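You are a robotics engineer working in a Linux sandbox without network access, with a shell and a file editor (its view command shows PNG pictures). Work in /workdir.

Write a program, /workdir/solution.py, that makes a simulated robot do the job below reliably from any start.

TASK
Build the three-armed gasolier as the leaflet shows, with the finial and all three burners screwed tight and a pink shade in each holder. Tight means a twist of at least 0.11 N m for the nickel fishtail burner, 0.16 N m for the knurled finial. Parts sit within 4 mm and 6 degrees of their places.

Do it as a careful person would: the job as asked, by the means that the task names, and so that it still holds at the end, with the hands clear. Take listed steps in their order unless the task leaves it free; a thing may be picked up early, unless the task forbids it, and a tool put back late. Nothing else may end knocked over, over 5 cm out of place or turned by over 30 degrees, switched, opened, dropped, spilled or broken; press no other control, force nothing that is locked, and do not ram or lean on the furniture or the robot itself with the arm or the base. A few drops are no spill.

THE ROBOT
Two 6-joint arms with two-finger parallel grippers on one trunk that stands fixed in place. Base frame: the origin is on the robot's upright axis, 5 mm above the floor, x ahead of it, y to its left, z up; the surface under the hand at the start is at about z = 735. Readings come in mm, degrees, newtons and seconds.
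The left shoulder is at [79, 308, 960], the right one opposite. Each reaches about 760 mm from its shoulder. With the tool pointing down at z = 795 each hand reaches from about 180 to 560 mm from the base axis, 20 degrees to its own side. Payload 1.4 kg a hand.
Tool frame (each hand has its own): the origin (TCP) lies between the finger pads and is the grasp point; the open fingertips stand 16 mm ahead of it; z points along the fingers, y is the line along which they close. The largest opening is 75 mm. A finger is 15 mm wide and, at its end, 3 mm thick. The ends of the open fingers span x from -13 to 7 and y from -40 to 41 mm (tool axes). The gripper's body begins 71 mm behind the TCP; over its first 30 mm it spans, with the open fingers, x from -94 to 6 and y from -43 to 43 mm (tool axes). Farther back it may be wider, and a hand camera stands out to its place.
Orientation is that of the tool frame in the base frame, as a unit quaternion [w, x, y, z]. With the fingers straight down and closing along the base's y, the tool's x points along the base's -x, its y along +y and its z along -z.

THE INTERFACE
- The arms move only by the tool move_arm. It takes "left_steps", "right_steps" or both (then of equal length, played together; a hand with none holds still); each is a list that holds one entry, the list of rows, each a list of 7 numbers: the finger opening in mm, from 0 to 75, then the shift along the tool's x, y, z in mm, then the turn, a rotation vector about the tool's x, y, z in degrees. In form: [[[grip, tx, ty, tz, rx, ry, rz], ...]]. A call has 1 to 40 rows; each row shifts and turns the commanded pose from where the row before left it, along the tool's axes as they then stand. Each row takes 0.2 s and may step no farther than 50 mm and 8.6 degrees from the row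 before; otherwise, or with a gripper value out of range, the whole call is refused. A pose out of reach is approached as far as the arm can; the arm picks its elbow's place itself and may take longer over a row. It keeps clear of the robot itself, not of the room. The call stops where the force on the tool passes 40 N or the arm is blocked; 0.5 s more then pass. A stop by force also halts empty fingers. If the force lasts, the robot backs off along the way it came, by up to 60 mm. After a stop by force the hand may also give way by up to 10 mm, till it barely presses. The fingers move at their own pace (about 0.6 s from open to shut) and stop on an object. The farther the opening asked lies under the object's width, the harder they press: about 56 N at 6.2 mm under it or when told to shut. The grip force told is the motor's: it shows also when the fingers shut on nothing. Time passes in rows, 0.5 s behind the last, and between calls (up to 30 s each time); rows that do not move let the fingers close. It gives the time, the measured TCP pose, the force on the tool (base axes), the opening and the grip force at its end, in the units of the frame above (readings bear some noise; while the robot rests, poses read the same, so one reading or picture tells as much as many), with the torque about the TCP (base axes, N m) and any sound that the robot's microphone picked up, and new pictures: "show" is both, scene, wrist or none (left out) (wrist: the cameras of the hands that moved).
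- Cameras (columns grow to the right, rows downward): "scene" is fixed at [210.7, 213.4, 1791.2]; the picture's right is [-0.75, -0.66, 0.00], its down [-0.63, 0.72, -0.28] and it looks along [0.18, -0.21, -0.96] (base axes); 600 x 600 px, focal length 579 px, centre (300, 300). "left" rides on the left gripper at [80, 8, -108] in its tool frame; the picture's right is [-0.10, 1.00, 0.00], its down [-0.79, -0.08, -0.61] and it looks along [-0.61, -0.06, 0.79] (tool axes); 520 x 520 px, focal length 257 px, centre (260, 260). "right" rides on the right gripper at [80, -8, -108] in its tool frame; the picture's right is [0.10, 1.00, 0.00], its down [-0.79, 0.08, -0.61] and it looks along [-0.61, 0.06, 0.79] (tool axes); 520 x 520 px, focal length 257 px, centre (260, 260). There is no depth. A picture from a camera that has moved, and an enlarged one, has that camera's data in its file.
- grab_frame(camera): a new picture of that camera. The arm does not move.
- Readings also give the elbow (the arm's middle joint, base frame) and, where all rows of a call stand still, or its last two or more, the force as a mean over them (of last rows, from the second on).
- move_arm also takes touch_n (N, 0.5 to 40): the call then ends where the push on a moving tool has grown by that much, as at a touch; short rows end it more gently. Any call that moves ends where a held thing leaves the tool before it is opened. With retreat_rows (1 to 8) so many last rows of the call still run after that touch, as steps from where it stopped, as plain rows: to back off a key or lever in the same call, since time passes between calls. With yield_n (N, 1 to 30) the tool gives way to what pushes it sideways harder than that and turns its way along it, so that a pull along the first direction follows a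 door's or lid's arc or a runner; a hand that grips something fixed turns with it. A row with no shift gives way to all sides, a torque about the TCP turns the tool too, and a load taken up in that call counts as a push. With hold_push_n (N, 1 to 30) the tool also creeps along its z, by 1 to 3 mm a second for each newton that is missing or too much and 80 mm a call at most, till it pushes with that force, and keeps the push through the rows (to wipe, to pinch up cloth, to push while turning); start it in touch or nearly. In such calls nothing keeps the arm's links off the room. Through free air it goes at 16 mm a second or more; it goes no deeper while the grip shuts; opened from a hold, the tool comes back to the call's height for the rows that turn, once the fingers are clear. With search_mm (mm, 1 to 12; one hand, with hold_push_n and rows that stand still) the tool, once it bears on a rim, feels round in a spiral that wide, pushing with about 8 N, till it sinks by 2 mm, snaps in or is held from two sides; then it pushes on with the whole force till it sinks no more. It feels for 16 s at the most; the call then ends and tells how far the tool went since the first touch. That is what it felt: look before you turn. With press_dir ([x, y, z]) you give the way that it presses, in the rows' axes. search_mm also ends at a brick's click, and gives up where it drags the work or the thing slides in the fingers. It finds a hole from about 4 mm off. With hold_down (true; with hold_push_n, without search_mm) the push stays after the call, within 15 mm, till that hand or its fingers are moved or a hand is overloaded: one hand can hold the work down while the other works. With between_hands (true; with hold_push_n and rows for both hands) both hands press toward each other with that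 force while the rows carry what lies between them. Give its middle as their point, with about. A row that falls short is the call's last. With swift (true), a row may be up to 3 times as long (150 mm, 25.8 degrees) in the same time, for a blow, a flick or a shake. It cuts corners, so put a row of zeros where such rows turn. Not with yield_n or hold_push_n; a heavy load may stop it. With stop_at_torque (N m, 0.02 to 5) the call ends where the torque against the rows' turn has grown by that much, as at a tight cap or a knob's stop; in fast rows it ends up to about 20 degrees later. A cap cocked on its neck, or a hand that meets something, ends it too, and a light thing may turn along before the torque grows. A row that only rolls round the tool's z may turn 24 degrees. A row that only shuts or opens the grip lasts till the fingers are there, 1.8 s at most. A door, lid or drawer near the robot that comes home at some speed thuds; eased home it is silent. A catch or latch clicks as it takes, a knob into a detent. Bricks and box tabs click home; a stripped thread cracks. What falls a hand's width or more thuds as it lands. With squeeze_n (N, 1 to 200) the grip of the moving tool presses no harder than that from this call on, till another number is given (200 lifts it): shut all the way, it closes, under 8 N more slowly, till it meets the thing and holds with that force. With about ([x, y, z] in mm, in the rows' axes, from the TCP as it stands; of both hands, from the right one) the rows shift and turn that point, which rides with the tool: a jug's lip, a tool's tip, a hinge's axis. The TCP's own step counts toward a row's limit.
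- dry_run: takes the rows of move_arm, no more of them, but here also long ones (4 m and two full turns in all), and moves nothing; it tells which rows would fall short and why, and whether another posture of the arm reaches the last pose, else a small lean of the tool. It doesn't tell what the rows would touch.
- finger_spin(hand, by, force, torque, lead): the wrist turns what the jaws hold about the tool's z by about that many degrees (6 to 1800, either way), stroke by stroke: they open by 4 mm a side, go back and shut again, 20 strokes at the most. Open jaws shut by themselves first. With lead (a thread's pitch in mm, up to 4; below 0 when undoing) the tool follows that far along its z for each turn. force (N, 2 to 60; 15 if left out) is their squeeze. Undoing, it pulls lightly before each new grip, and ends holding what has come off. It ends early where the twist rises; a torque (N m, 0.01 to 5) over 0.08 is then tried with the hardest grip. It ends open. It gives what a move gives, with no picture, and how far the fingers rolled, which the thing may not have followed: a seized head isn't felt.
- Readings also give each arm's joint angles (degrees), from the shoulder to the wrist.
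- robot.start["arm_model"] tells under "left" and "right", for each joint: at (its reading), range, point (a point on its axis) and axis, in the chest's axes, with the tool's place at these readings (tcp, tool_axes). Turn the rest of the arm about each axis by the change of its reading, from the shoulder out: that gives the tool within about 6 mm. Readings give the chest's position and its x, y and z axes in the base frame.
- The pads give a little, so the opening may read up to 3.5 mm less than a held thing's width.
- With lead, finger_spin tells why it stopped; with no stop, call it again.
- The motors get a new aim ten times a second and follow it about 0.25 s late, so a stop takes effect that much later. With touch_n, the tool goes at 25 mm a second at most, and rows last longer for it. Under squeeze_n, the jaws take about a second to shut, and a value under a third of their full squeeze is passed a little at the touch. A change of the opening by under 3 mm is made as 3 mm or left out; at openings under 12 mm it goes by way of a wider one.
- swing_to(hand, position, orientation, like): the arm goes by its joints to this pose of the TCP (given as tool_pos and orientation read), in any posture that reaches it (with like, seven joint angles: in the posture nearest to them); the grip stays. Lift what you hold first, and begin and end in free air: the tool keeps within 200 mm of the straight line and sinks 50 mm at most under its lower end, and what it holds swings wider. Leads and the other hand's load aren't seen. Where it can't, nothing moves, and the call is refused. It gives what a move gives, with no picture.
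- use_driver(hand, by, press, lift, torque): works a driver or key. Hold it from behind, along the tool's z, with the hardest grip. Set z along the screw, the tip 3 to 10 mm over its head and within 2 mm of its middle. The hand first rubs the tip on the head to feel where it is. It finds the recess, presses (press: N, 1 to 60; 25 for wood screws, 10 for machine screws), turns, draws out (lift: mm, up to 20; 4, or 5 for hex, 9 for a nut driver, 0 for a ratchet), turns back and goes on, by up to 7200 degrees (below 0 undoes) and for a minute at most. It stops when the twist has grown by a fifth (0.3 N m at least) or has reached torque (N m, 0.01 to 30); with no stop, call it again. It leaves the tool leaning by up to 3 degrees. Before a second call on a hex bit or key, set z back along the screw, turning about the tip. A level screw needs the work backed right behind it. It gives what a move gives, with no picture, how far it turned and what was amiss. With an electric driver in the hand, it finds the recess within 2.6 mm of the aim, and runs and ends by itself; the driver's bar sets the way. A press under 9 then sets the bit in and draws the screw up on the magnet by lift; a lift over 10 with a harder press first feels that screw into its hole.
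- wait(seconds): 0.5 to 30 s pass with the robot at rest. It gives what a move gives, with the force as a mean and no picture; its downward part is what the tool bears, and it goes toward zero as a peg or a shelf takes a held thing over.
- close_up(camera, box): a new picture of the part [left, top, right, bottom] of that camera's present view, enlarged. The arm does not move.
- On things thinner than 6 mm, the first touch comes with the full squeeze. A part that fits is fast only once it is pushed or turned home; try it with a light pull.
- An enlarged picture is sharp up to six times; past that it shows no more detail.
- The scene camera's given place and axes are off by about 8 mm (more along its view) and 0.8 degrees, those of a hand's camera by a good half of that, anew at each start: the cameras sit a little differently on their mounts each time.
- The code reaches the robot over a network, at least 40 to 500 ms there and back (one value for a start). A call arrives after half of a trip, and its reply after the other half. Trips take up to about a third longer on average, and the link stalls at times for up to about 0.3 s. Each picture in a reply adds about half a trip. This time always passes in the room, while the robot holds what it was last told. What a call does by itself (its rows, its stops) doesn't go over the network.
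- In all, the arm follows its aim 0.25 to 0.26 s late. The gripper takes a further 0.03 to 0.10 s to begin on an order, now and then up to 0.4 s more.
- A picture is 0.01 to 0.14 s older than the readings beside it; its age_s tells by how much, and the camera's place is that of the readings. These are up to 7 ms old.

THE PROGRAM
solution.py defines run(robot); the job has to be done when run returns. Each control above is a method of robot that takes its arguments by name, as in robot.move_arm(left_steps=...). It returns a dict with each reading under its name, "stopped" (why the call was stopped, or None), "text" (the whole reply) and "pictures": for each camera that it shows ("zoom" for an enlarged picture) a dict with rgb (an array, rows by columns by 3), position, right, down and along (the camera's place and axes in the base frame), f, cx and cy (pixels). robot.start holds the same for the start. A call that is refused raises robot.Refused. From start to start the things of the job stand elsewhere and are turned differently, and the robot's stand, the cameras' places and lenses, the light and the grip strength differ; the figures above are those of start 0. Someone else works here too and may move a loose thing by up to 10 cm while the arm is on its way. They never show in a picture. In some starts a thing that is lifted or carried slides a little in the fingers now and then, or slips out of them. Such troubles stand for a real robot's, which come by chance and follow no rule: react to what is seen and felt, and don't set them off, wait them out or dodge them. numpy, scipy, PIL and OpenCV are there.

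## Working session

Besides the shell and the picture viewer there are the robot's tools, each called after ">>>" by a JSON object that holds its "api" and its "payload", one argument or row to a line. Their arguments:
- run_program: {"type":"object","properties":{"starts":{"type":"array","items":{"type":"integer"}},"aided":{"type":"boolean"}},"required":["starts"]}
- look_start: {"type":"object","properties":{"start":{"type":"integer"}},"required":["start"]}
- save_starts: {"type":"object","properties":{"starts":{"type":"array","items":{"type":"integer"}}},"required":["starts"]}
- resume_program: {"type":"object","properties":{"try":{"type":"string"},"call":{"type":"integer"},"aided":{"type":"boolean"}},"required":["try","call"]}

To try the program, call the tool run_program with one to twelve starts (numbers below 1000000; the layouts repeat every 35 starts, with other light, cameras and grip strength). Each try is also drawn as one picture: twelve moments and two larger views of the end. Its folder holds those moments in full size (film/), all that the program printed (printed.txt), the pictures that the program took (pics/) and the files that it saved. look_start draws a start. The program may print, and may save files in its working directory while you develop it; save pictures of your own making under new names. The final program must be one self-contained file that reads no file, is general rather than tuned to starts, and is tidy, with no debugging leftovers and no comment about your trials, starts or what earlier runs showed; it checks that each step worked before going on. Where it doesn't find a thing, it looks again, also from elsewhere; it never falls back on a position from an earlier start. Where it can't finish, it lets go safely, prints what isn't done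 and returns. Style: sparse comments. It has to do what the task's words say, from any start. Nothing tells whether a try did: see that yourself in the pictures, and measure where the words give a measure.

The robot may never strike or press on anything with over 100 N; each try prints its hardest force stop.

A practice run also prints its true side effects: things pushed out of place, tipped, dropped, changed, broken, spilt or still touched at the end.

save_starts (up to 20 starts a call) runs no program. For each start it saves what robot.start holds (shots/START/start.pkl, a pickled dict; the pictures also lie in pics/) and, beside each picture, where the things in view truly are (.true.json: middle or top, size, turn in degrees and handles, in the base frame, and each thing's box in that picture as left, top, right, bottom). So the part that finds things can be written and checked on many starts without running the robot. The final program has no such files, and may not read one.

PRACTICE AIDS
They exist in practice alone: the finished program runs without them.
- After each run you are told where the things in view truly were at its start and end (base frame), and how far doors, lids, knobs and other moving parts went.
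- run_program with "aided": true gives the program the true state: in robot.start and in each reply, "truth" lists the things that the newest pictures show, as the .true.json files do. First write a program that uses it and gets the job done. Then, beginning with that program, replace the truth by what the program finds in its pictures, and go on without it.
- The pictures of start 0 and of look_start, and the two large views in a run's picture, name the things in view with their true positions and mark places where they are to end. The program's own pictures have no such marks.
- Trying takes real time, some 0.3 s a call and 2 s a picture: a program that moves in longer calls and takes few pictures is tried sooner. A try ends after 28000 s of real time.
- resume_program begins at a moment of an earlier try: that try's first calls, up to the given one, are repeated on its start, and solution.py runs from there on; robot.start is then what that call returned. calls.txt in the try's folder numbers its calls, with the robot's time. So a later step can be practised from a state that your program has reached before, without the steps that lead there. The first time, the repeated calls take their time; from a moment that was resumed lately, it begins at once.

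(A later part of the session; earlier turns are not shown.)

```bash
cd /workdir && wc -l src/*.py && cat src/head.py src/kin.py
```

```text
   102 src/dev.py
    55 src/dev0.py
    25 src/e1.py
     9 src/e2.py
    16 src/e3.py
    57 src/e4.py
    29 src/e5.py
    28 src/e6.py
    12 src/e7.py
    21 src/e8.py
    24 src/e9.py
    18 src/head.py
   103 src/kin.py
   287 src/motion.py
   122 src/parts.py
    46 src/parts0.py
   185 src/plan.py
   178 src/shapes.py
   157 src/skills.py
    35 src/task.py
   144 src/vision.py
   661 src/weights.py
   636 src/world.py
  2950 total
"""Builds the three-armed gasolier: arms, hub cover, finial, holders, burners, shades."""
import base64
import lzma
import struct
from collections import namedtuple
from contextlib import suppress
from copy import copy
from functools import cached_property, lru_cache

import cv2
import numpy as np
from numpy.lib.stride_tricks import sliding_window_view
from scipy.linalg import block_diag
from scipy.spatial import ConvexHull, cKDTree
from scipy.spatial.distance import cdist
from scipy.spatial.transform import Rotation
from scipy.special import softmax

import numpy as np
from scipy.spatial.transform import Rotation

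HANDS = ('left', 'right')
SIDE = {'left': 1.0, 'right': -1.0}
UP = np.array([0.0, 0.0, 1.0])
Q_LOW = np.array([-148.0, -88.0, 2.0, -88.0, 2.0, -118.0])
Q_HIGH = np.array([148.0, 118.0, 175.0, 88.0, 178.0, 118.0])
UPPER_ARM, FOREARM, WRIST_LINK, FOREARM_BEND = 264.0, 252.25, 74.0, 13.76
WRIST_IN_TOOL = np.array([-44.0, 0.0, -166.3])


def unit(v):
    v = np.asarray(v, float)
    return v / (np.linalg.norm(v, axis=-1, keepdims=True) + 1e-12)


def rot(vec_deg):
    return Rotation.from_rotvec(np.radians(vec_deg)).as_matrix()


def rotvec(R):
    return np.degrees(Rotation.from_matrix(R).as_rotvec())


def pose(R=None, p=(0, 0, 0)):
    T = np.eye(4)
    if R is not None:
        T[:3, :3] = R
    T[:3, 3] = p
    return T


def inv(T):
    return pose(T[:3, :3].T, -T[:3, :3].T @ T[:3, 3])


def apply(T, points):
    points = np.asarray(points, float)
    if T.ndim == 2:
        return points @ T[:3, :3].T + T[:3, 3]
    return points @ T[:, :3, :3].transpose(0, 2, 1) + T[:, None, :3, 3]


def raised(T, by):
    return pose(None, by * UP) @ T


def wrap(a):
    return (a + 180.0) % 360.0 - 180.0


def tool_rotation(heading, pitch=0.0, lean=0.0):
    """Fingers down, body toward heading; pitch swings the fingertips toward heading."""
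    return rot([0, 0, heading]) @ rot([lean, 0, 0]) @ rot([0, -pitch, 0]) @ np.diag([-1.0, 1.0, -1.0])


def arm_frames(hand, q):
    """Joint points, joint axes and the tool's pose, for one set of joint angles or many."""
    s = SIDE[hand]
    q = np.moveaxis(np.radians(q), -1, 0)[..., None]
    out = np.cos(q[0]) * [1, 0, 0] - s * np.sin(q[0]) * [0, 1, 0]
    side = out[..., [1, 0, 2]] * [-1, 1, 0]
    link = lambda angle: out * np.sin(angle) + UP * np.cos(angle)
    base = [60.0, 300.0 * s, 960.0] + 0 * out
    shoulder = base + 20.0 * out
    elbow = shoulder + UPPER_ARM * link(q[1])
    knuckle = elbow + FOREARM * link(q[1] + q[2] - np.radians(FOREARM_BEND))
    down, ahead = link(q[1] + q[2] + q[3]), link(q[1] + q[2] + q[3] - np.pi / 2)
    wrist = knuckle + WRIST_LINK * down
    b, c = s * (q[4] - np.pi / 2), -s * q[5]
    z, y = down * np.cos(b) + side * np.sin(b), side * np.cos(b) - down * np.sin(b)
    T = np.zeros(out.shape[:-1] + (4, 4))
    T[..., :3, :3] = np.stack([y * np.sin(c) - ahead * np.cos(c), y * np.cos(c) + ahead * np.sin(c), z], -1)
    T[..., :3, 3], T[..., 3, 3] = wrist - T[..., :3, :3] @ WRIST_IN_TOOL, 1.0
    points = np.stack([base, shoulder, elbow, knuckle, wrist, wrist], -2)
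    return points, np.stack([0 * out - s * UP, side, side, side, s * ahead, -s * z], -2), T


def joints_for(hand, T, error=0.0):
    """Joint angles (elbow up) for one tool pose or many, and the degrees left to the nearest limit."""
    s = SIDE[hand]
    R, deg = T[..., :3, :3], np.degrees
    w = T[..., :3, 3] + R @ WRIST_IN_TOOL - [60.0, 300.0 * s, 960.0]
    a = np.arctan2(w[..., 1], w[..., 0])
    ca, sa = np.cos(a), np.sin(a)
    outward = R[..., 0, :] * ca[..., None] + R[..., 1, :] * sa[..., None]
    across = R[..., 1, 2] * ca - R[..., 0, 2] * sa
    pitch = np.arctan2(outward[..., 2], R[..., 2, 2]) % (2 * np.pi)
    ahead = R[..., 2, :] * np.sin(pitch)[..., None] - outward * np.cos(pitch)[..., None]
    roll = np.arctan2(ahead[..., 1], -ahead[..., 0])
    radius = np.hypot(w[..., 0], w[..., 1])
    r = radius - 20.0 - WRIST_LINK * np.sin(pitch)
    h = w[..., 2] - WRIST_LINK * np.cos(pitch)
    cos_bend = (r * r + h * h - UPPER_ARM ** 2 - FOREARM ** 2) / (2 * UPPER_ARM * FOREARM)
    bend = np.arccos(np.clip(cos_bend, -1, 1))
    q1 = deg(np.arctan2(r, h) - np.arctan2(FOREARM * np.sin(bend), UPPER_ARM + FOREARM * np.cos(bend)))
    q2 = deg(bend) + FOREARM_BEND
    q = np.stack([-s * deg(a), q1, q2, wrap(deg(pitch) - q1 - q2),
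                  90 + s * deg(np.arcsin(np.clip(across, -1, 1))), -s * deg(roll)], -1)
    margin = np.minimum(q - error - Q_LOW, Q_HIGH - q + error).min(-1)
    margin = np.minimum(margin, np.where(cos_bend < 1, (deg(bend) - 12) / 2, -6 - 100 * (cos_bend - 1)))
    return q, np.minimum(margin, (radius - 60) / 5)
```

```bash
cd /workdir && cat src/shapes.py src/parts.py
```

```text
import cv2
from functools import lru_cache
from scipy.spatial import ConvexHull


def along(a, b, spacing):
    a, b = np.asarray(a, float), np.asarray(b, float)
    n = int(round(np.linalg.norm(b - a) / spacing))
    return a + (b - a) * (np.arange(n)[:, None] + 0.5) / max(n, 1)


class FlatField:
    """Signed distance to a polygon, or distance to a line, as a table."""
    CELL = 0.125

    def __init__(self, points, filled):
        self.low = points.min(0) - 12
        self.size = ((points.max(0) + 12 - self.low) / self.CELL).astype(int)
        image = np.ones(self.size[::-1], np.uint8)
        line = [np.round((points - self.low) / self.CELL * 16).astype(np.int32)]
        if filled:
            cv2.fillPoly(image, line, 0, shift=4)
        else:
            cv2.polylines(image, line, False, 0, shift=4)
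        self.table = (cv2.distanceTransform(image, cv2.DIST_L2, 0)
                      - cv2.distanceTransform(1 - image, cv2.DIST_L2, 0) + 1.0 - image) * self.CELL

    def __call__(self, a, b):
        a, b = (a - self.low[0]) / self.CELL, (b - self.low[1]) / self.CELL
        i, j = np.clip(a, 0, self.size[0] - 1), np.clip(b, 0, self.size[1] - 1)
        return self.table[(j + 0.5).astype(int), (i + 0.5).astype(int)] + self.CELL * np.hypot(a - i, b - j)


class Solid:
    """Creases are rows of: point, tangent, the two faces' normals, sharp, convex."""
    creases = np.zeros((0, 14))

    def edges(self, eye):
        c = self.creases
        sight = unit(eye - c[:, :3])
        a, b = (sight * c[:, 6:9]).sum(1), (sight * c[:, 9:12]).sum(1)
        outline = (a * b < 0) & (c[:, 13] > 0)
        keep = outline | ((c[:, 12] > 0) & (a > 0.05) & (b > 0.05))
        return np.column_stack([c[:, :6], unit(c[:, 6:9] + c[:, 9:12]), outline])[keep]


class Lathe(Solid):
    """A profile of (radius, height) pairs, running outward and up the outside, turned about the upright."""

    def __init__(self, profile, x=0.0, spacing=1.2):
        self.profile = p = np.array(profile, float).reshape(-1, 2)
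        self.centre = np.array([x, 0.0, 0.0])
        self.field = FlatField(np.where(p[:, :1] > 0, p, p - [6, 0]), True)
        way = unit(np.roll(p, -1, 0) - p)
        normal = way[:, ::-1] * [1, -1]
        creases, flanks = [], []
        for i, (r, z) in enumerate(p):
            after = p[(i + 1) % len(p)]
            if normal[i, 0] > 0.05:
                flanks += [[*s, *normal[i]] for s in along(p[i], after, spacing)]
            if r > 0:
                n = int(2 * np.pi * r / (spacing * max(1.0, r / 12) ** 0.6))
                a = np.arange(n) * 2 * np.pi / n
                out = np.column_stack([np.cos(a), np.sin(a), 0 * a])
                turn = way[i - 1, 0] * way[i, 1] - way[i - 1, 1] * way[i, 0]
                creases.append(np.column_stack(
                    [self.centre + r * out + z * UP, np.cross(UP, out)]
                    + [normal[k, 0] * out + normal[k, 1] * UP for k in (i - 1, i)]
                    + [np.full(n, way[i - 1] @ way[i] < 0.84), np.full(n, turn > 0)]))
        self.creases, self.flanks = np.vstack(creases), np.array(flanks)
        self.corners = self.creases[:, :3]

    def distance(self, x):
        return self.field(np.hypot(x[..., 0] - self.centre[0], x[..., 1]), x[..., 2])

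    def edges(self, eye):
        e = eye - self.centre
        r, z, nr, nz = self.flanks.T
        cos = (nr * r + nz * (z - e[2])) / (nr * np.hypot(e[0], e[1]) + 1e-9)
        seen = np.abs(cos) < 0.999
        r, z, nr, nz = np.tile(self.flanks[seen], (2, 1)).T[..., None]
        a = np.arctan2(e[1], e[0]) + np.r_[np.arccos(cos[seen]), -np.arccos(cos[seen])]
        out = np.column_stack([np.cos(a), np.sin(a), 0 * a])
        flanks = np.column_stack([self.centre + r * out + z * UP, nr * UP - nz * out, nr * out + nz * UP, 1 + 0 * a])
        return np.vstack([super().edges(eye), flanks])


class Hull(Solid):
    """The convex hull of some points; hollow makes it a recess in the shape's other solids."""

    def __init__(self, points, spacing=1.2, hollow=False):
        self.corners, self.hollow = np.array(points, float), hollow
        hull = ConvexHull(self.corners)
        self.planes = np.unique(hull.equations.round(5), axis=0)
        normals, creases = hull.equations[:, :3] * (-1 if hollow else 1), []
        for i, others in enumerate(hull.neighbors):
            for j in others[others > i]:
                if normals[i] @ normals[j] < 0.9999:
                    a, b = self.corners[np.intersect1d(hull.simplices[i], hull.simplices[j])]
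                    pair = [UP if hollow and normals[k, 2] < -0.99 else normals[k] for k in (i, j)]
                    convex = not hollow or min(normals[i, 2], normals[j, 2]) < -0.99
                    creases += [[*s, *unit(b - a), *pair[0], *pair[1], pair[0] @ pair[1] < 0.84, convex]
                                for s in along(a, b, spacing)]
        self.creases = np.array(creases).reshape(-1, 14)

    def distance(self, x):
        return (self.planes[:, :3] @ x.reshape(-1, 3).T + self.planes[:, 3:]).max(0).reshape(x.shape[:-1])


class Tube(Solid):
    """A round tube along a line of (x, z) pairs."""

    def __init__(self, line, radius):
        line, self.radius = np.array(line, float).reshape(-1, 2), radius
        self.field = FlatField(line, False)
        self.middle = np.insert(np.vstack([along(a, b, 1.5) for a, b in zip(line, line[1:])]), 1, 0, 1)
        self.way = unit(np.gradient(self.middle, axis=0))
        self.corners = np.vstack([self.middle + radius * d for d in np.vstack([np.eye(3), -np.eye(3)])])

    def distance(self, x):
        return np.hypot(self.field(x[..., 0], x[..., 2]), x[..., 1]) - self.radius

    def edges(self, eye):
        out = np.cross(self.way, unit(eye - self.middle))
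        keep = np.linalg.norm(out, axis=1) > 0.3
        return np.vstack([np.column_stack([self.middle + self.radius * n, self.way, n, keep])[keep]
                          for n in (unit(out), -unit(out))])


def slab(*levels, T=np.eye(4)):
    """Corners of rectangles given as (half x, half y, z)."""
    return apply(T, [(i * x, j * y, z) for x, y, z in levels for i in (-1, 1) for j in (-1, 1)])


class Shape:
    def __init__(self, solids):
        self.solids = [s for s in solids if not getattr(s, 'hollow', False)]
        self.hollows = [s for s in solids if s not in self.solids]
        corners = np.vstack([s.corners for s in self.solids])
        self.corners = corners[ConvexHull(corners).vertices]
        self.low, self.high = corners.min(0), corners.max(0)
        self.middle = (self.low + self.high) / 2
        self.radius = np.linalg.norm(corners - self.middle, axis=1).max()

    def distance(self, x):
        d = np.min([s.distance(x) for s in self.solids], 0)
        for s in self.hollows:
            d = np.maximum(d, -np.minimum(s.distance(x), s.distance(x - UP)))
        return d

    def edges(self, eye):
        """Rows of point, tangent, outward normal and whether it is an outline, as seen from eye."""
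        e = np.vstack([s.edges(eye) for s in self.solids + self.hollows])
        return e[self.distance(e[:, :3] + 0.5 * e[:, 6:9]) > 0.1]

    def hit(self, start, way, length):
        """How far each ray runs before it meets the shape; inf where it does not."""
        start = np.broadcast_to(start, way.shape)
        a, b = (self.low - start) / (way + 1e-12), (self.high - start) / (way + 1e-12)
        t, end = np.maximum(np.minimum(a, b).max(1), 0), np.minimum(np.maximum(a, b).min(1), length)
        found, live = np.full(len(way), np.inf), np.flatnonzero(t < end)
        while len(live):
            steps = t[live, None] + 0.6 * np.arange(1 if len(live) > 2000 else 5)
            d = self.distance(start[live, None] + steps[..., None] * way[live, None])
            met = d.min(1) < 0
            found[live[met]] = t[live[met]]
            t[live] = steps[:, -1] + np.maximum(0.9 * d[:, -1], 0.6)
            live = live[~met & (t[live] < end[live])]
        return found

    @lru_cache(None)
    def skin(self, spacing):
        """Points spread over the surface."""
        axes = [np.arange(a - 1, b + 2, max(2.0, self.radius / 50)) for a, b in zip(self.low, self.high)]
        x = np.stack(np.meshgrid(*axes), -1).reshape(-1, 3)
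        x = np.vstack([self.corners] + [s.creases[:, :3] for s in self.solids] + [x])
        x = x[np.abs(self.distance(x) + 0.6) < 1.05]
        return x[np.unique(np.round(x / spacing), axis=0, return_index=True)[1]]


# ---- The parts and the gripper, in mm. Each part has its origin at the middle of its underside.

SOCKET_OUT, SOCKET_FLOOR, SOCKET_TOP, ROD_TOP = 20.0, 67.1, 91.1, 133.6
STUD_OUT, STUD_FLOOR, STUD_TOP, BLOCK_TOP = 84.65, 42.2, 55.1, 38.7
HOLDER_FLOOR, COVER_TOP, BOARD_TOP, BOARDS_APART = 3.3, 14.9, 9.0, 571.0
SOCKETS = [pose(rot([0, 0, a])) @ pose(None, (SOCKET_OUT, 0, SOCKET_FLOOR)) for a in (0, 120, 240)]
COUNT = {'stand': 1, 'arm': 3, 'cover': 1, 'finial': 1, 'holder': 3, 'burner': 3, 'shade': 3}


def stand_solids():
    solids = [Lathe([0, 0, 62.2, 0, 62, 4.7, 51.1, 12.3, 30, 15, 30.1, 17.8, 16, 22, 11, 25, 15, 30.6, 16.8, 37.5,
                     15.2, 44.6, 10.5, 50.9, 23.5, 59, 31.8, 60.9, 31.9, 67, 12.3, 67, 12.5, 91, 2.75, 91.1,
                     2.7, 132.2, 1.7, ROD_TOP, 0, ROD_TOP], spacing=1.5)]
    depth = SOCKET_TOP - SOCKET_FLOOR
    for T in SOCKETS:
        solids += [Hull(slab((9.5, 9.5, 0), (9.5, 9.5, depth), T=T), 1.5),
                   Hull(slab((6.3, 6.3, depth), (5.2, 5.2, depth - 1.4), T=T), 1.5, hollow=True),
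                   Hull(slab((5.2, 5.2, 0), (5.2, 5.2, depth - 1.4), T=T), 1.5, hollow=True)]
    return solids


def board_solids():
    return [Hull(slab((145, 135, 0), (145, 135, BOARD_TOP - 0.4)), 8),
            Hull(slab((140.2, 130.2, 1), (140.2, 130.2, BOARD_TOP)), 8)]


RACK_SOCKETS = Shape([Hull(slab((12.1, 12.1, 8), (12.1, 12.1, 27.2), T=pose(None, (x, 50, 0))), 2.5)
                      for x in (-95, -25, 45)])
SHAPES = {
    'stand': Shape(stand_solids()),
    'nipple': Shape([Hull(slab((18, 5, 4), (18, 5, 15), T=pose(None, (64, 0, 0))), np.inf)]),
    'arm': Shape([
        Lathe([0, 29.5, 5.2, 30, 9, 35.9, 10.75, 38, 11.05, STUD_FLOOR, 3.85, 42.5, 3.9, 52.6, 2.95, STUD_TOP,
               0, STUD_TOP], STUD_OUT),
        Hull(slab((7.27, 7.27, 24), (7.27, 7.27, BLOCK_TOP))),
        Hull(slab((4.2, 4.2, 0), (4.97, 4.97, 0.7), (4.97, 4.97, 25))),
        Tube([7, 31.4, 28, 31.55, 33.1, 30.05, 37.1, 26.55, 46.6, 12.55, 50.5, 9.3, 55.6, 7.75, 72.8, 7.9,
              78.8, 9.6, 83.3, 14.25, 84.8, 19.85, 84.8, 30], 4.35)]),
    'cover': Shape([Lathe([3.2, 0, 28.8, 0, 29, 8.65, 20.9, 12.3, 10.4, 14.3, 3.15, COVER_TOP])]),
    'finial': Shape([Lathe([0, 10, 3.2, 10, 3.2, 1.1, 4.35, 0, 8.95, 0, 12.05, 3, 12.05, 13.1, 5.8, 16, 5.05, 17.5,
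                            7.65, 22.65, 5.7, 27.55, 1.4, 34.05, 0, 34.05], spacing=1.0)]),
    'holder': Shape([Lathe([5.05, 0, 23.2, 0, 24.25, 2.5, 25.2, 12.9, 25.6, 15.25, 22.9, 15.35, 21.6, 13.2,
                            21.65, HOLDER_FLOOR, 4.25, HOLDER_FLOOR])]),
    'burner': Shape([Lathe([0, 10, 4.1, 10, 4.2, 1.15, 5.35, 0, 8.9, 0, 9.05, 11.8, 9.9, 16.3, 9.85, 24.8, 9.55, 27,
                            4.5, 29.1, 4.05, 35, 2.55, 37.05, 0, 37.05], spacing=1.0)]),
    'shade': Shape([Lathe([18.6, 0, 20.05, 0, 21.05, 0.95, 21.05, 14, 25.4, 20.9, 28.6, 32.6, 28.5, 44.4, 26.15, 55.3,
                           26.55, 63, 29.05, 68.2, 26.55, 68.2, 24.1, 62.2, 23.7, 54.9, 25.7, 43, 25.7, 32, 22.5, 20.5,
                           18.55, 13.9])]),
    'board': Shape(board_solids()),
    'rack': Shape(board_solids() + RACK_SOCKETS.solids),
    'leaflet': Shape([Hull([(x + d, y, z) for x, z in ((0, 0), (148, 265)) for y in (-210, 210) for d in (0, 3)], 8),
                      Hull([(x, y, z) for x, z in ((3, 0), (193, 0), (120, 205)) for y in (-170, 170)], np.inf)]),
}

# Sections of a finger: z, then its span in x, then its span in y from the gripping face.
FINGER_SECTIONS = [(15.5, -5.5, 5.8, 0.05, 2.9), (-9.6, -28, 6.2, 0.6, 7), (-26, -48, 6.9, 1.2, 12.7),
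                   (-41, -69, 7.4, 1, 18.8), (-46, -94, 7.4, 1, 20.7), (-60, -94, 7.4, 1, 24)]


def finger_shape(side):
    rings = [[(x, side * y, s[0]) for x in s[1:3] for y in s[3:]] for s in FINGER_SECTIONS]
    return Shape([Hull(a + b, 1.0 if i < 3 else 6.0) for i, (a, b) in enumerate(zip(rings, rings[1:]))])


def camera_mount(hand):
    s = SIDE[hand]
    return pose(rot([0, 0, 5.7 * s]) @ rot([0, -37.6, 0]) @ rot([0, 0, 90]), (80, 8 * s, -108))


def palm_shape(hand):
    y = 8 * SIDE[hand]
    return Shape([Hull(slab((51, 44, -56), (51, 44, -77), T=pose(None, (-44, 0, 0))), 6),
                  Lathe([0, -197, 30, -197, 30, -75, 0, -75], -44, 6),
                  Hull(slab((11, 14, -75), (11, 14, -104), T=pose(None, (-84, 0, 0))), 6),
                  Hull(slab((11, 11, -21), (11, 11, 1), T=camera_mount(hand)), 6),
                  Hull([(x, y * (x > 0) + a, b - 117) for x in (-16, 80) for a in (-4, 4) for b in (-4, 4)], 6)])


FINGERS = {side: finger_shape(side) for side in (1, -1)}
PALMS = {hand: palm_shape(hand) for hand in HANDS}


def crate(x, y, z):
    return Shape([Hull([(a, b, c) for a in x for b in y for c in z], np.inf)])


PLATE = crate((-137, 163), (-440, 440), (800, 859))
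TRUNK = [PLATE, crate((-60, 0), (-30, 30), (859, 1800))] + [
    crate((12, 108), (252 * s, 348 * s), (859, 990)) for s in (1, -1)]
# What else stands on the table, and the wall, counted from midway between the two boards.
TABLE_EDGE = -190.0
FURNITURE = [crate((-900, 900), (-700, -622), (0, 900)), crate((98, 265), (430, 600), (0, 25)),
             crate((108, 255), (442, 590), (0, 230)), crate((312, 480), (418, 600), (0, 260)),
             crate((310, 480), (-590, -420), (0, 30)), crate((345, 440), (-590, -455), (0, 330))]


@lru_cache(None)
def gripper_balls(hand):
    """Balls that cover a gripper with some room to spare: centre, radius, and the finger that each rides on."""
    balls, sections = [], np.array(FINGER_SECTIONS)[::-1].T
    for z in (14, 10, 4.5, -2, -9.6, -18, -28, -40, -54):
        back, front, inner, outer = (np.interp(z, sections[0], row) for row in sections[1:])
        r = (outer - inner) / 2
        balls += [(x, s * (inner + r), z, r + 0.03 * (14 - z), s) for s in (1, -1)
                  for x in np.linspace(back + 0.8 * r, front - 0.8 * r, 3 if z > 0 else 5)]
    balls += [(x, y, -67, 17, 0) for x in (-83, -57, -31, -5) for y in (-32, 0, 32)]
    balls += [(-44, 0, z, 36, 0) for z in (-100, -135, -170, -185)] + [(-82, 0, -92, 21, 0)]
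    balls += [(x, 0.1 * x * SIDE[hand], -117, 12, 0) for x in (5, 25, 45, 65)]
    return np.array(balls + [(*apply(camera_mount(hand), (0, 0, -10)), 23, 0)])


def link_balls(hand, points, axes):
    """Centres and radii of balls that cover an arm, from its joint points and axes."""
    _, shoulder, elbow, knuckle, wrist, _ = np.moveaxis(points, -2, 0)
    ahead = SIDE[hand] * axes[..., 4, :]
    balls = [(shoulder + (elbow - shoulder) * t, 48) for t in np.linspace(0, 1, 7)]
    balls += [(elbow + (knuckle - elbow) * t + np.cross(axes[..., 1, :], unit(knuckle - elbow)) * 48 * (1 - t), 42)
              for t in np.linspace(0.1, 1, 7)]
    balls += [(wrist + 68 * ahead, 43), ((wrist + knuckle) / 2 + 35 * ahead, 38)]
    return np.stack([b[0] for b in balls], -2), np.array([b[1] for b in balls], float)
```

```bash
cd /workdir && cat src/motion.py
```

```text
# ---- Moving. The soft joints stick; shaking the aim to and fro lets them slide to where they are meant to be.

SHAKE = np.array([0.7, 1.7, -1.5, 1.0, 1.0, 1.2])
JOINT_GIVE = np.degrees(1e-3 / np.array([80, 80, 80, 10, 10, 10]))  # degrees to the N mm


class Trouble(Exception):
    """A step did not go as planned."""


def clearance(world, hand, T, width, load=None, ignore=(), extra=(), alone=False):
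    """The room that is left round an arm, and round what it holds, at each of some tool poses."""
    centres, radii = hand.gripper(width)
    tips = np.flatnonzero(centres[:, 2] > 0)
    if load:
        skin = apply(load.local, load.shape.skin(load.shape.radius / 3))
        centres, radii = np.vstack([centres, skin]), np.r_[radii, np.ones(len(skin))]
    links, sizes = hand.balls(hand.solve(T)[0])
    X, r = np.concatenate([apply(T, centres), links[:, 4:]], 1).astype('f4'), np.r_[radii, sizes[4:]]
    gap = np.minimum(X[..., 2] - world.ground(X, 3) - r, 40)
    if alone:
        gap[:, tips] *= 6  # fingertips may come close to the table
    wide = np.flatnonzero(radii > 12)
    gap[:, wide] = np.minimum(gap[:, wide], np.linalg.norm(X[:, wide, None] - links[:, None, :5], axis=3).min(2)
                              - radii[wide] - sizes[0])
    solids = [(t.shape, t.T) for t in world.things + list(extra)
              if t is not load and t not in ignore and t.kind not in ('board', 'rack')]
    solids += [(RACK_SOCKETS, world.one('rack').T)] + [(s, np.eye(4)) for s in TRUNK]
    low, high, room = X.min((0, 1)), X.max((0, 1)), world.room
    for shape, at in solids + [(s, room) for s in FURNITURE]:
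        middle = apply(at, shape.middle)
        if np.linalg.norm(middle - np.clip(middle, low, high)) < shape.radius + 80:
            x = (X - at[:3, 3].astype('f4')) @ at[:3, :3].astype('f4')
            out = np.abs(x - shape.middle.astype('f4')) - (shape.high - shape.middle).astype('f4')
            near = np.maximum(np.maximum(out[..., 0], out[..., 1]), out[..., 2]) < gap + r
            if near.any():
                gap[near] = np.minimum(gap[near], shape.distance(x[near]) - r[np.nonzero(near)[1]])
    if alone:
        return gap.min(1)
    other = world.other(hand)
    (a, ra), (b, rb) = other.gripper(other.width), other.balls()
    a, ra = np.vstack([apply(other.T, a[::3]), b]), np.r_[ra[::3] + 15, rb]
    apart = cdist(X[:, ::2].reshape(-1, 3), a) - ra
    return np.minimum(gap.min(1), (apart.min(1).reshape(len(X), -1) - r[::2] - 10).min(1))


def fill_in(joints, step):
    legs = [np.linspace(a, b, int(np.abs((b - a) * (1, 1, 1, 0.6, 0.5, 0.35)).max() / step) + 2)[1:]
            for a, b in zip(joints, joints[1:])]
    return np.vstack([joints[0]] + legs)


def find_path(world, hand, goal, width, ignore=()):
    """Joint angles on a clear way to a tool pose. What the hand holds stays low and over the table."""
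    load, rng = world.held(hand), np.random.default_rng(world.looks)
    start, end, ends = hand.joints, hand.solve(goal)[0], np.array([hand.T, goal])
    tight = clearance(world, hand, ends, width, load, ignore) - 2

    def lifted(T, z):
        for inward in range(0, 200, 20):
            q, margin = hand.solve(pose(None, inward * unit((hand.parent.place - T[:3, 3]) * (1, 1, 0)))
                                   @ raised(T, max(0, z - T[2, 3])))
            if margin > 1:
                break
        return np.clip(q, Q_LOW + hand.offset + 1, Q_HIGH + hand.offset - 1)

    def ways():
        yield [start, end]
        for z in ends[:, 2, 3].min() + np.array([25, 50, 75, 100, 130, 160, 200, 250]):
            yield [start, lifted(ends[0], z), lifted(goal, z), end]
        for n in range(120):
            a, b = (lifted(T, T[2, 3] + rng.uniform(0, 60 + n)) for T in ends)
            via = (a + b) / 2 + rng.normal(size=6) * (1, 1, 1, 1, 1, 2) * (4 + n / 6)
            yield [start, a, np.clip(via, Q_LOW + 8, Q_HIGH - 8), b, end]

    for n, way in enumerate(ways()):
        T = hand.poses(fill_in(way, 1.5))
        near = np.linalg.norm(T[:, None, :3, 3] - ends[:, :3, 3], axis=2)
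        wanted = np.minimum((tight + 0.15 * near).min(1), 22 if n < 60 else 12)
        x = apply(inv(world.room), T[:, :3, 3])[:, 0]
        over_table = not load or n > 90 or x.min() > min(x[0], x[-1], TABLE_EDGE + 60) - 8
        if over_table and (clearance(world, hand, T, width, load, ignore) > wanted).all():
            return way
    raise Trouble('no clear way for the %s hand' % hand.name)


class Rig:
    """The robot, and what it knows."""

    def __init__(self, robot):
        self.robot, self.world, self.reply = robot, World(), robot.start
        self.world.read(robot.start)
        self.hands = list(self.world.hands.values())
        for hand in self.hands:
            hand.aim, hand.grip, hand.sag, hand.parked = self.reading(hand), 75.0, np.zeros(6), False

    def reading(self, hand):
        w, x, y, z = self.reply[hand.name + '_orientation']
        return pose(Rotation.from_quat([x, y, z, w]).as_matrix(), self.reply[hand.name + '_tool_pos'])

    def call(self, control, **arguments):
        try:
            self.reply = getattr(self.robot, control)(**arguments)
        except self.robot.Refused as refusal:
            raise Trouble(str(refusal))
        self.world.read(self.reply)
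        return self.reply['stopped']

    def play(self, hand, joints, weight=None, **options):
        """Sends the arm through these true joint angles, one row each."""
        joints = [q - hand.error(q - hand.offset) for q in joints]
        weights = np.linspace(hand.weight, hand.weight if weight is None else weight, len(joints))
        give = np.outer(weights, np.cross(hand.axes, hand.local[:3, 3] - hand.points)[:, 2] * JOINT_GIVE)
        rows, hand.weight = [], weights[-1]
        for T in arm_frames(hand.name, np.clip(joints + hand.sag + give, Q_LOW, Q_HIGH))[2]:
            whole = step_to(np.zeros(3), inv(hand.aim) @ T)
            for left in range(1 + int(max(np.linalg.norm(whole[:3]) / 49, np.linalg.norm(whole[3:]) / 8.5)), 0, -1):
                step = step_to(np.zeros(3), inv(hand.aim) @ T) / left
                rows.append([hand.grip, *step[:3].round(1).tolist(), *step[3:].round(2).tolist()])
                hand.aim = hand.aim @ pose(rot(rows[-1][4:]), rows[-1][1:4])
        hand.parked = False
        for first in range(0, len(rows), 40):
            stopped = self.call('move_arm', **{hand.name + '_steps': [rows[first:first + 40]]}, **options)
            if stopped:
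                hand.aim = self.reading(hand)
                raise Trouble(stopped)
        return joints[-1] - hand.q

    def set_grip(self, hand, width, **options):
        hand.grip = float(np.clip(width, 0, 75))
        if self.call('move_arm', **{hand.name + '_steps': [[[hand.grip] + [0] * 6]]}, **options):
            hand.aim = self.reading(hand)

    def travel(self, hand, goal, width=None, ignore=()):
        if width is not None:
            hand.grip = float(min(width, 75))
        way = find_path(self.world, hand, goal, max(hand.width, hand.grip), ignore)
        joints = fill_in(way, 0.25)
        T = hand.poses(joints)
        turns = np.linalg.norm(rotvec(T[:-1, :3, :3].transpose(0, 2, 1) @ T[1:, :3, :3]), axis=1)
        rows = np.maximum(np.linalg.norm(np.diff(T[:, :3, 3], axis=0), axis=1) / 36, turns / 7.5)
        from_ends = np.minimum(np.cumsum(rows), np.cumsum(rows[::-1])[::-1])
        time = np.cumsum(rows * np.maximum(1, 2.5 - from_ends))
        self.play(hand, joints[1 + np.searchsorted(time, np.linspace(0, time[-1], int(time[-1]) + 2)[1:])])

    def glide(self, hand, goal, shake=0.8, free=True, speed=6.0, rows=10, weight=None):
        """Goes straight to a tool pose and settles there. Free means that nothing is touched."""
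        start = hand.T
        step = step_to(np.zeros(3), inv(start) @ goal)
        n = int(max(np.linalg.norm(step[:3]), 2 * np.linalg.norm(step[3:])) / speed) + 1
        shares = np.minimum(np.arange(1, n + rows + 2) / n, 1)
        joints, margin = hand.solve(np.array([start @ about(np.zeros(3), s * step) for s in shares]))
        if margin[-1] < -3:
            raise Trouble('out of reach')
        size = np.r_[np.full(n, shake), np.linspace(shake, min(shake, 0.4), rows), 0]
        short = self.play(hand, joints + np.outer(size * (-1.0) ** np.arange(len(size)), SHAKE), weight)
        if free and shake > 0.6:
            hand.sag = np.clip(hand.sag + 0.6 * short, -2, 2)

    def look(self, camera, centre=None, size=None, box=None):
        """Studies a new picture: the whole view, or enlarged to show so many mm round a point."""
        world = self.world
        if centre is not None:
            whole, X = self.lenses[camera], apply(inv(world.cameras[camera].T), centre)
            if not whole.shows(X):
                return None
            side = int(np.clip(size * whole.f / X[2], whole.size / 6, whole.size))
            corner = np.clip(whole.pixels(X) - side / 2, 0, whole.size - side).astype(int)
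            box = [*corner.tolist(), *(corner + side).tolist()] if side < 0.9 * whole.size else None
        reply = self.robot.close_up(camera=camera, box=box) if box else self.robot.grab_frame(camera=camera)
        view = world.view(camera, *reply['pictures'].values())
        view.study()
        return view

    @cached_property
    def lenses(self):
        return {name: Picture(p['rgb'], p['f'], (p['cx'], p['cy'])) for name, p in self.robot.start['pictures'].items()}

    def inspect(self, things, cameras=('scene',) + HANDS, around=None):
        """Looks closely at some things with each camera that has a fair sight of them."""
        world = self.world
        for name in sorted(cameras, key=lambda name: np.linalg.norm(world.cameras[name].place - things[0].place)):
            points = np.vstack([apply(t.T, t.shape.skin(t.shape.radius / 4)) for t in things])
            points = points if around is None else points[np.linalg.norm(points - around, axis=1) < 95]
            view = View(world, world.cameras[name], self.lenses[name])
            if view.unhidden(points, [t for t in world.things if t not in things]).mean() > 0.35:
                middle = (points.min(0) + points.max(0)) / 2
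                across = (points - middle) @ turning(UP, unit(middle - view.camera.place))[:, :2]
                self.look(name, middle, max(2.2 * np.linalg.norm(across, axis=1).max() + 30, 130))

    def viewpoint(self, hand, point, distance, cost=None, height=110):
        """A clear tool pose from which the hand's camera sees a point from about that distance."""
        world, rng, n = self.world, np.random.default_rng(self.world.looks), 4000
        outward = point - hand.parent.place
        heading = np.degrees(np.arctan2(outward[1], outward[0]))
        R = (rot(np.outer(heading + rng.uniform(-30, 30, n), UP)) @ rot(np.outer(rng.uniform(-60, 20, n), (0, 1, 0)))
             @ rot(np.outer(rng.uniform(-130, 130, n), UP)) @ rot(np.outer(rng.uniform(-35, 35, n), (0, 1, 0)))
             @ tool_rotation(0))
        mount, far = world.cameras[hand.name].local, distance * rng.uniform(0.85, 1.5, n)
        rays = unit(np.column_stack([rng.uniform(-0.6, 0.6, n), rng.uniform(-0.75, -0.35, n), np.ones(n)]))
        T = np.tile(np.eye(4), (n, 1, 1))
        T[:, :3, :3], T[:, :3, 3] = R, point - (R @ apply(mount, rays * far[:, None])[..., None])[..., 0]
        (q, margin), eyes = hand.solve(T), (T @ mount)[:, :3, 3]
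        costs = (np.linalg.norm((q - hand.joints) * (1, 1, 1, 0.5, 0.5, 0.4), axis=1) / 150 + far / distance
                 + (cost(T) if cost else unit(point - eyes)[:, 2]))
        order = [i for i in np.argsort(costs) if margin[i] > 5 and T[i, 2, 3] > world.level + height][:150]
        things = [t for t in world.things if t.shape.distance(apply(inv(t.T), point)) > 15]
        for i in np.array(order)[clearance(world, hand, T[order], hand.width, world.held(hand)) > 30] if order else ():
            if world.in_sight(eyes[i], point[None], things, [world.other(hand)])[0]:
                return T[i]
        raise Trouble('no place to look from')

    def scan(self, camera, points):
        """Looks over those of these points on the table that a camera can see. Gives the others."""
        world = self.world
        view = View(world, world.cameras[camera], self.lenses[camera])
        left = view.unhidden(points, world.all('leaflet', 'stand', 'shade')) & (unit(points - view.camera.place)[:, 2] < (-0.2 if camera == 'scene' else -0.45))
        hidden = points[~left]
        while left.any():
            apart = cdist(*[unit(points[left] - view.camera.place)] * 2)
            together = apart * np.linalg.norm(points[left] - view.camera.place, axis=1)[:, None] < 160
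            best = np.argmax(together.sum(1) * together[:, apart.sum(1).argmax()])
            self.look(camera, points[left][best], 400)
            left[left] = ~together[best]
        return hidden

    def take_stock(self):
        """Looks over the table, and from nearer where that is not enough, till every part is known."""
        world = self.world
        grid = np.stack(np.meshgrid(np.arange(TABLE_EDGE + 15, 330, 40), np.arange(-560, 560, 40), 20), -1).reshape(-1, 3)
        grid = apply(world.room, grid)
        grid, world.hints, visited = grid[world.at_work(grid)], [], [np.zeros(3)]
        self.scan('scene', grid)
        unseen = self.scan('right', self.scan('left', grid))
        for _ in range(16):
            for thing in world.loose() + world.all('stand'):
                if thing in world.things and thing.belief < 1.3:
                    self.inspect([thing])
            if not any(map(world.lacking, COUNT)):
                return
            unseen = unseen if len(unseen) else grid
            leads = [t.place for t in world.loose() if t.belief < 1.3 and world.lacking(t.kind)]
            leads += [point for kind, point in world.hints if world.lacking(kind)]
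            leads = np.array([point for point in leads if cdist([point], visited).min() > 40])
            places = leads if len(leads) else unseen
            visited.append(places[(cdist(places, places) < 110).sum(1).argmax()])
            unseen = unseen[np.linalg.norm(unseen - visited[-1], axis=1) > 45]
            hand = min(self.hands, key=lambda h: np.linalg.norm(h.parent.place - visited[-1]))
            with suppress(Trouble):
                self.travel(hand, self.viewpoint(hand, visited[-1], 270, height=170))
                self.look(hand.name, visited[-1], 300)
                unseen = self.scan(hand.name, unseen)

    def wake(self):
        """Finds the boards, which give the frame for everything else on the table."""
        world = self.world
        views = [world.view(name, self.robot.start['pictures'][name]) for name in HANDS + ('scene',)]
        for view in views[:2]:
            view.find_fingers()
        for turn in (0, 25, -50):
            if turn:
                for hand in self.hands:
                    self.play(hand, [hand.joints + (0, 0, 0, 0, 0, turn)])
                views = [world.view(name, self.robot.grab_frame(camera=name)['pictures'][name]) for name in world.cameras]
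            if world.find_boards(views):
                for view in views:
                    view.study()
                return
        raise Trouble('the parts boards are not to be seen')

    def park(self, hand):
        """Takes a hand to its own side, from where it watches the stand."""
        world = self.world

        def cost(T):
            ends = apply(T, [(0, 0, 0), (90, 0, -110), (-90, 0, -70), (-44, 0, -200)])
            y = SIDE[hand.name] * ends[..., 1]
            return (np.maximum(330 - np.linalg.norm((ends - stand.place)[..., :2], axis=2).min(1), 0)
                    + np.maximum(290 - y.min(1), 0) + 0.3 * abs(T[:, 2, 3] - world.level - 220)) / 30

        if not hand.parked:
            stand = world.one('stand')
            distance = np.linalg.norm(stand.place - (290, 430 * SIDE[hand.name], 1080))
            self.travel(hand, self.viewpoint(hand, stand.place + 50 * UP, 0.85 * distance, cost, 170), 75)
            hand.parked = True
```

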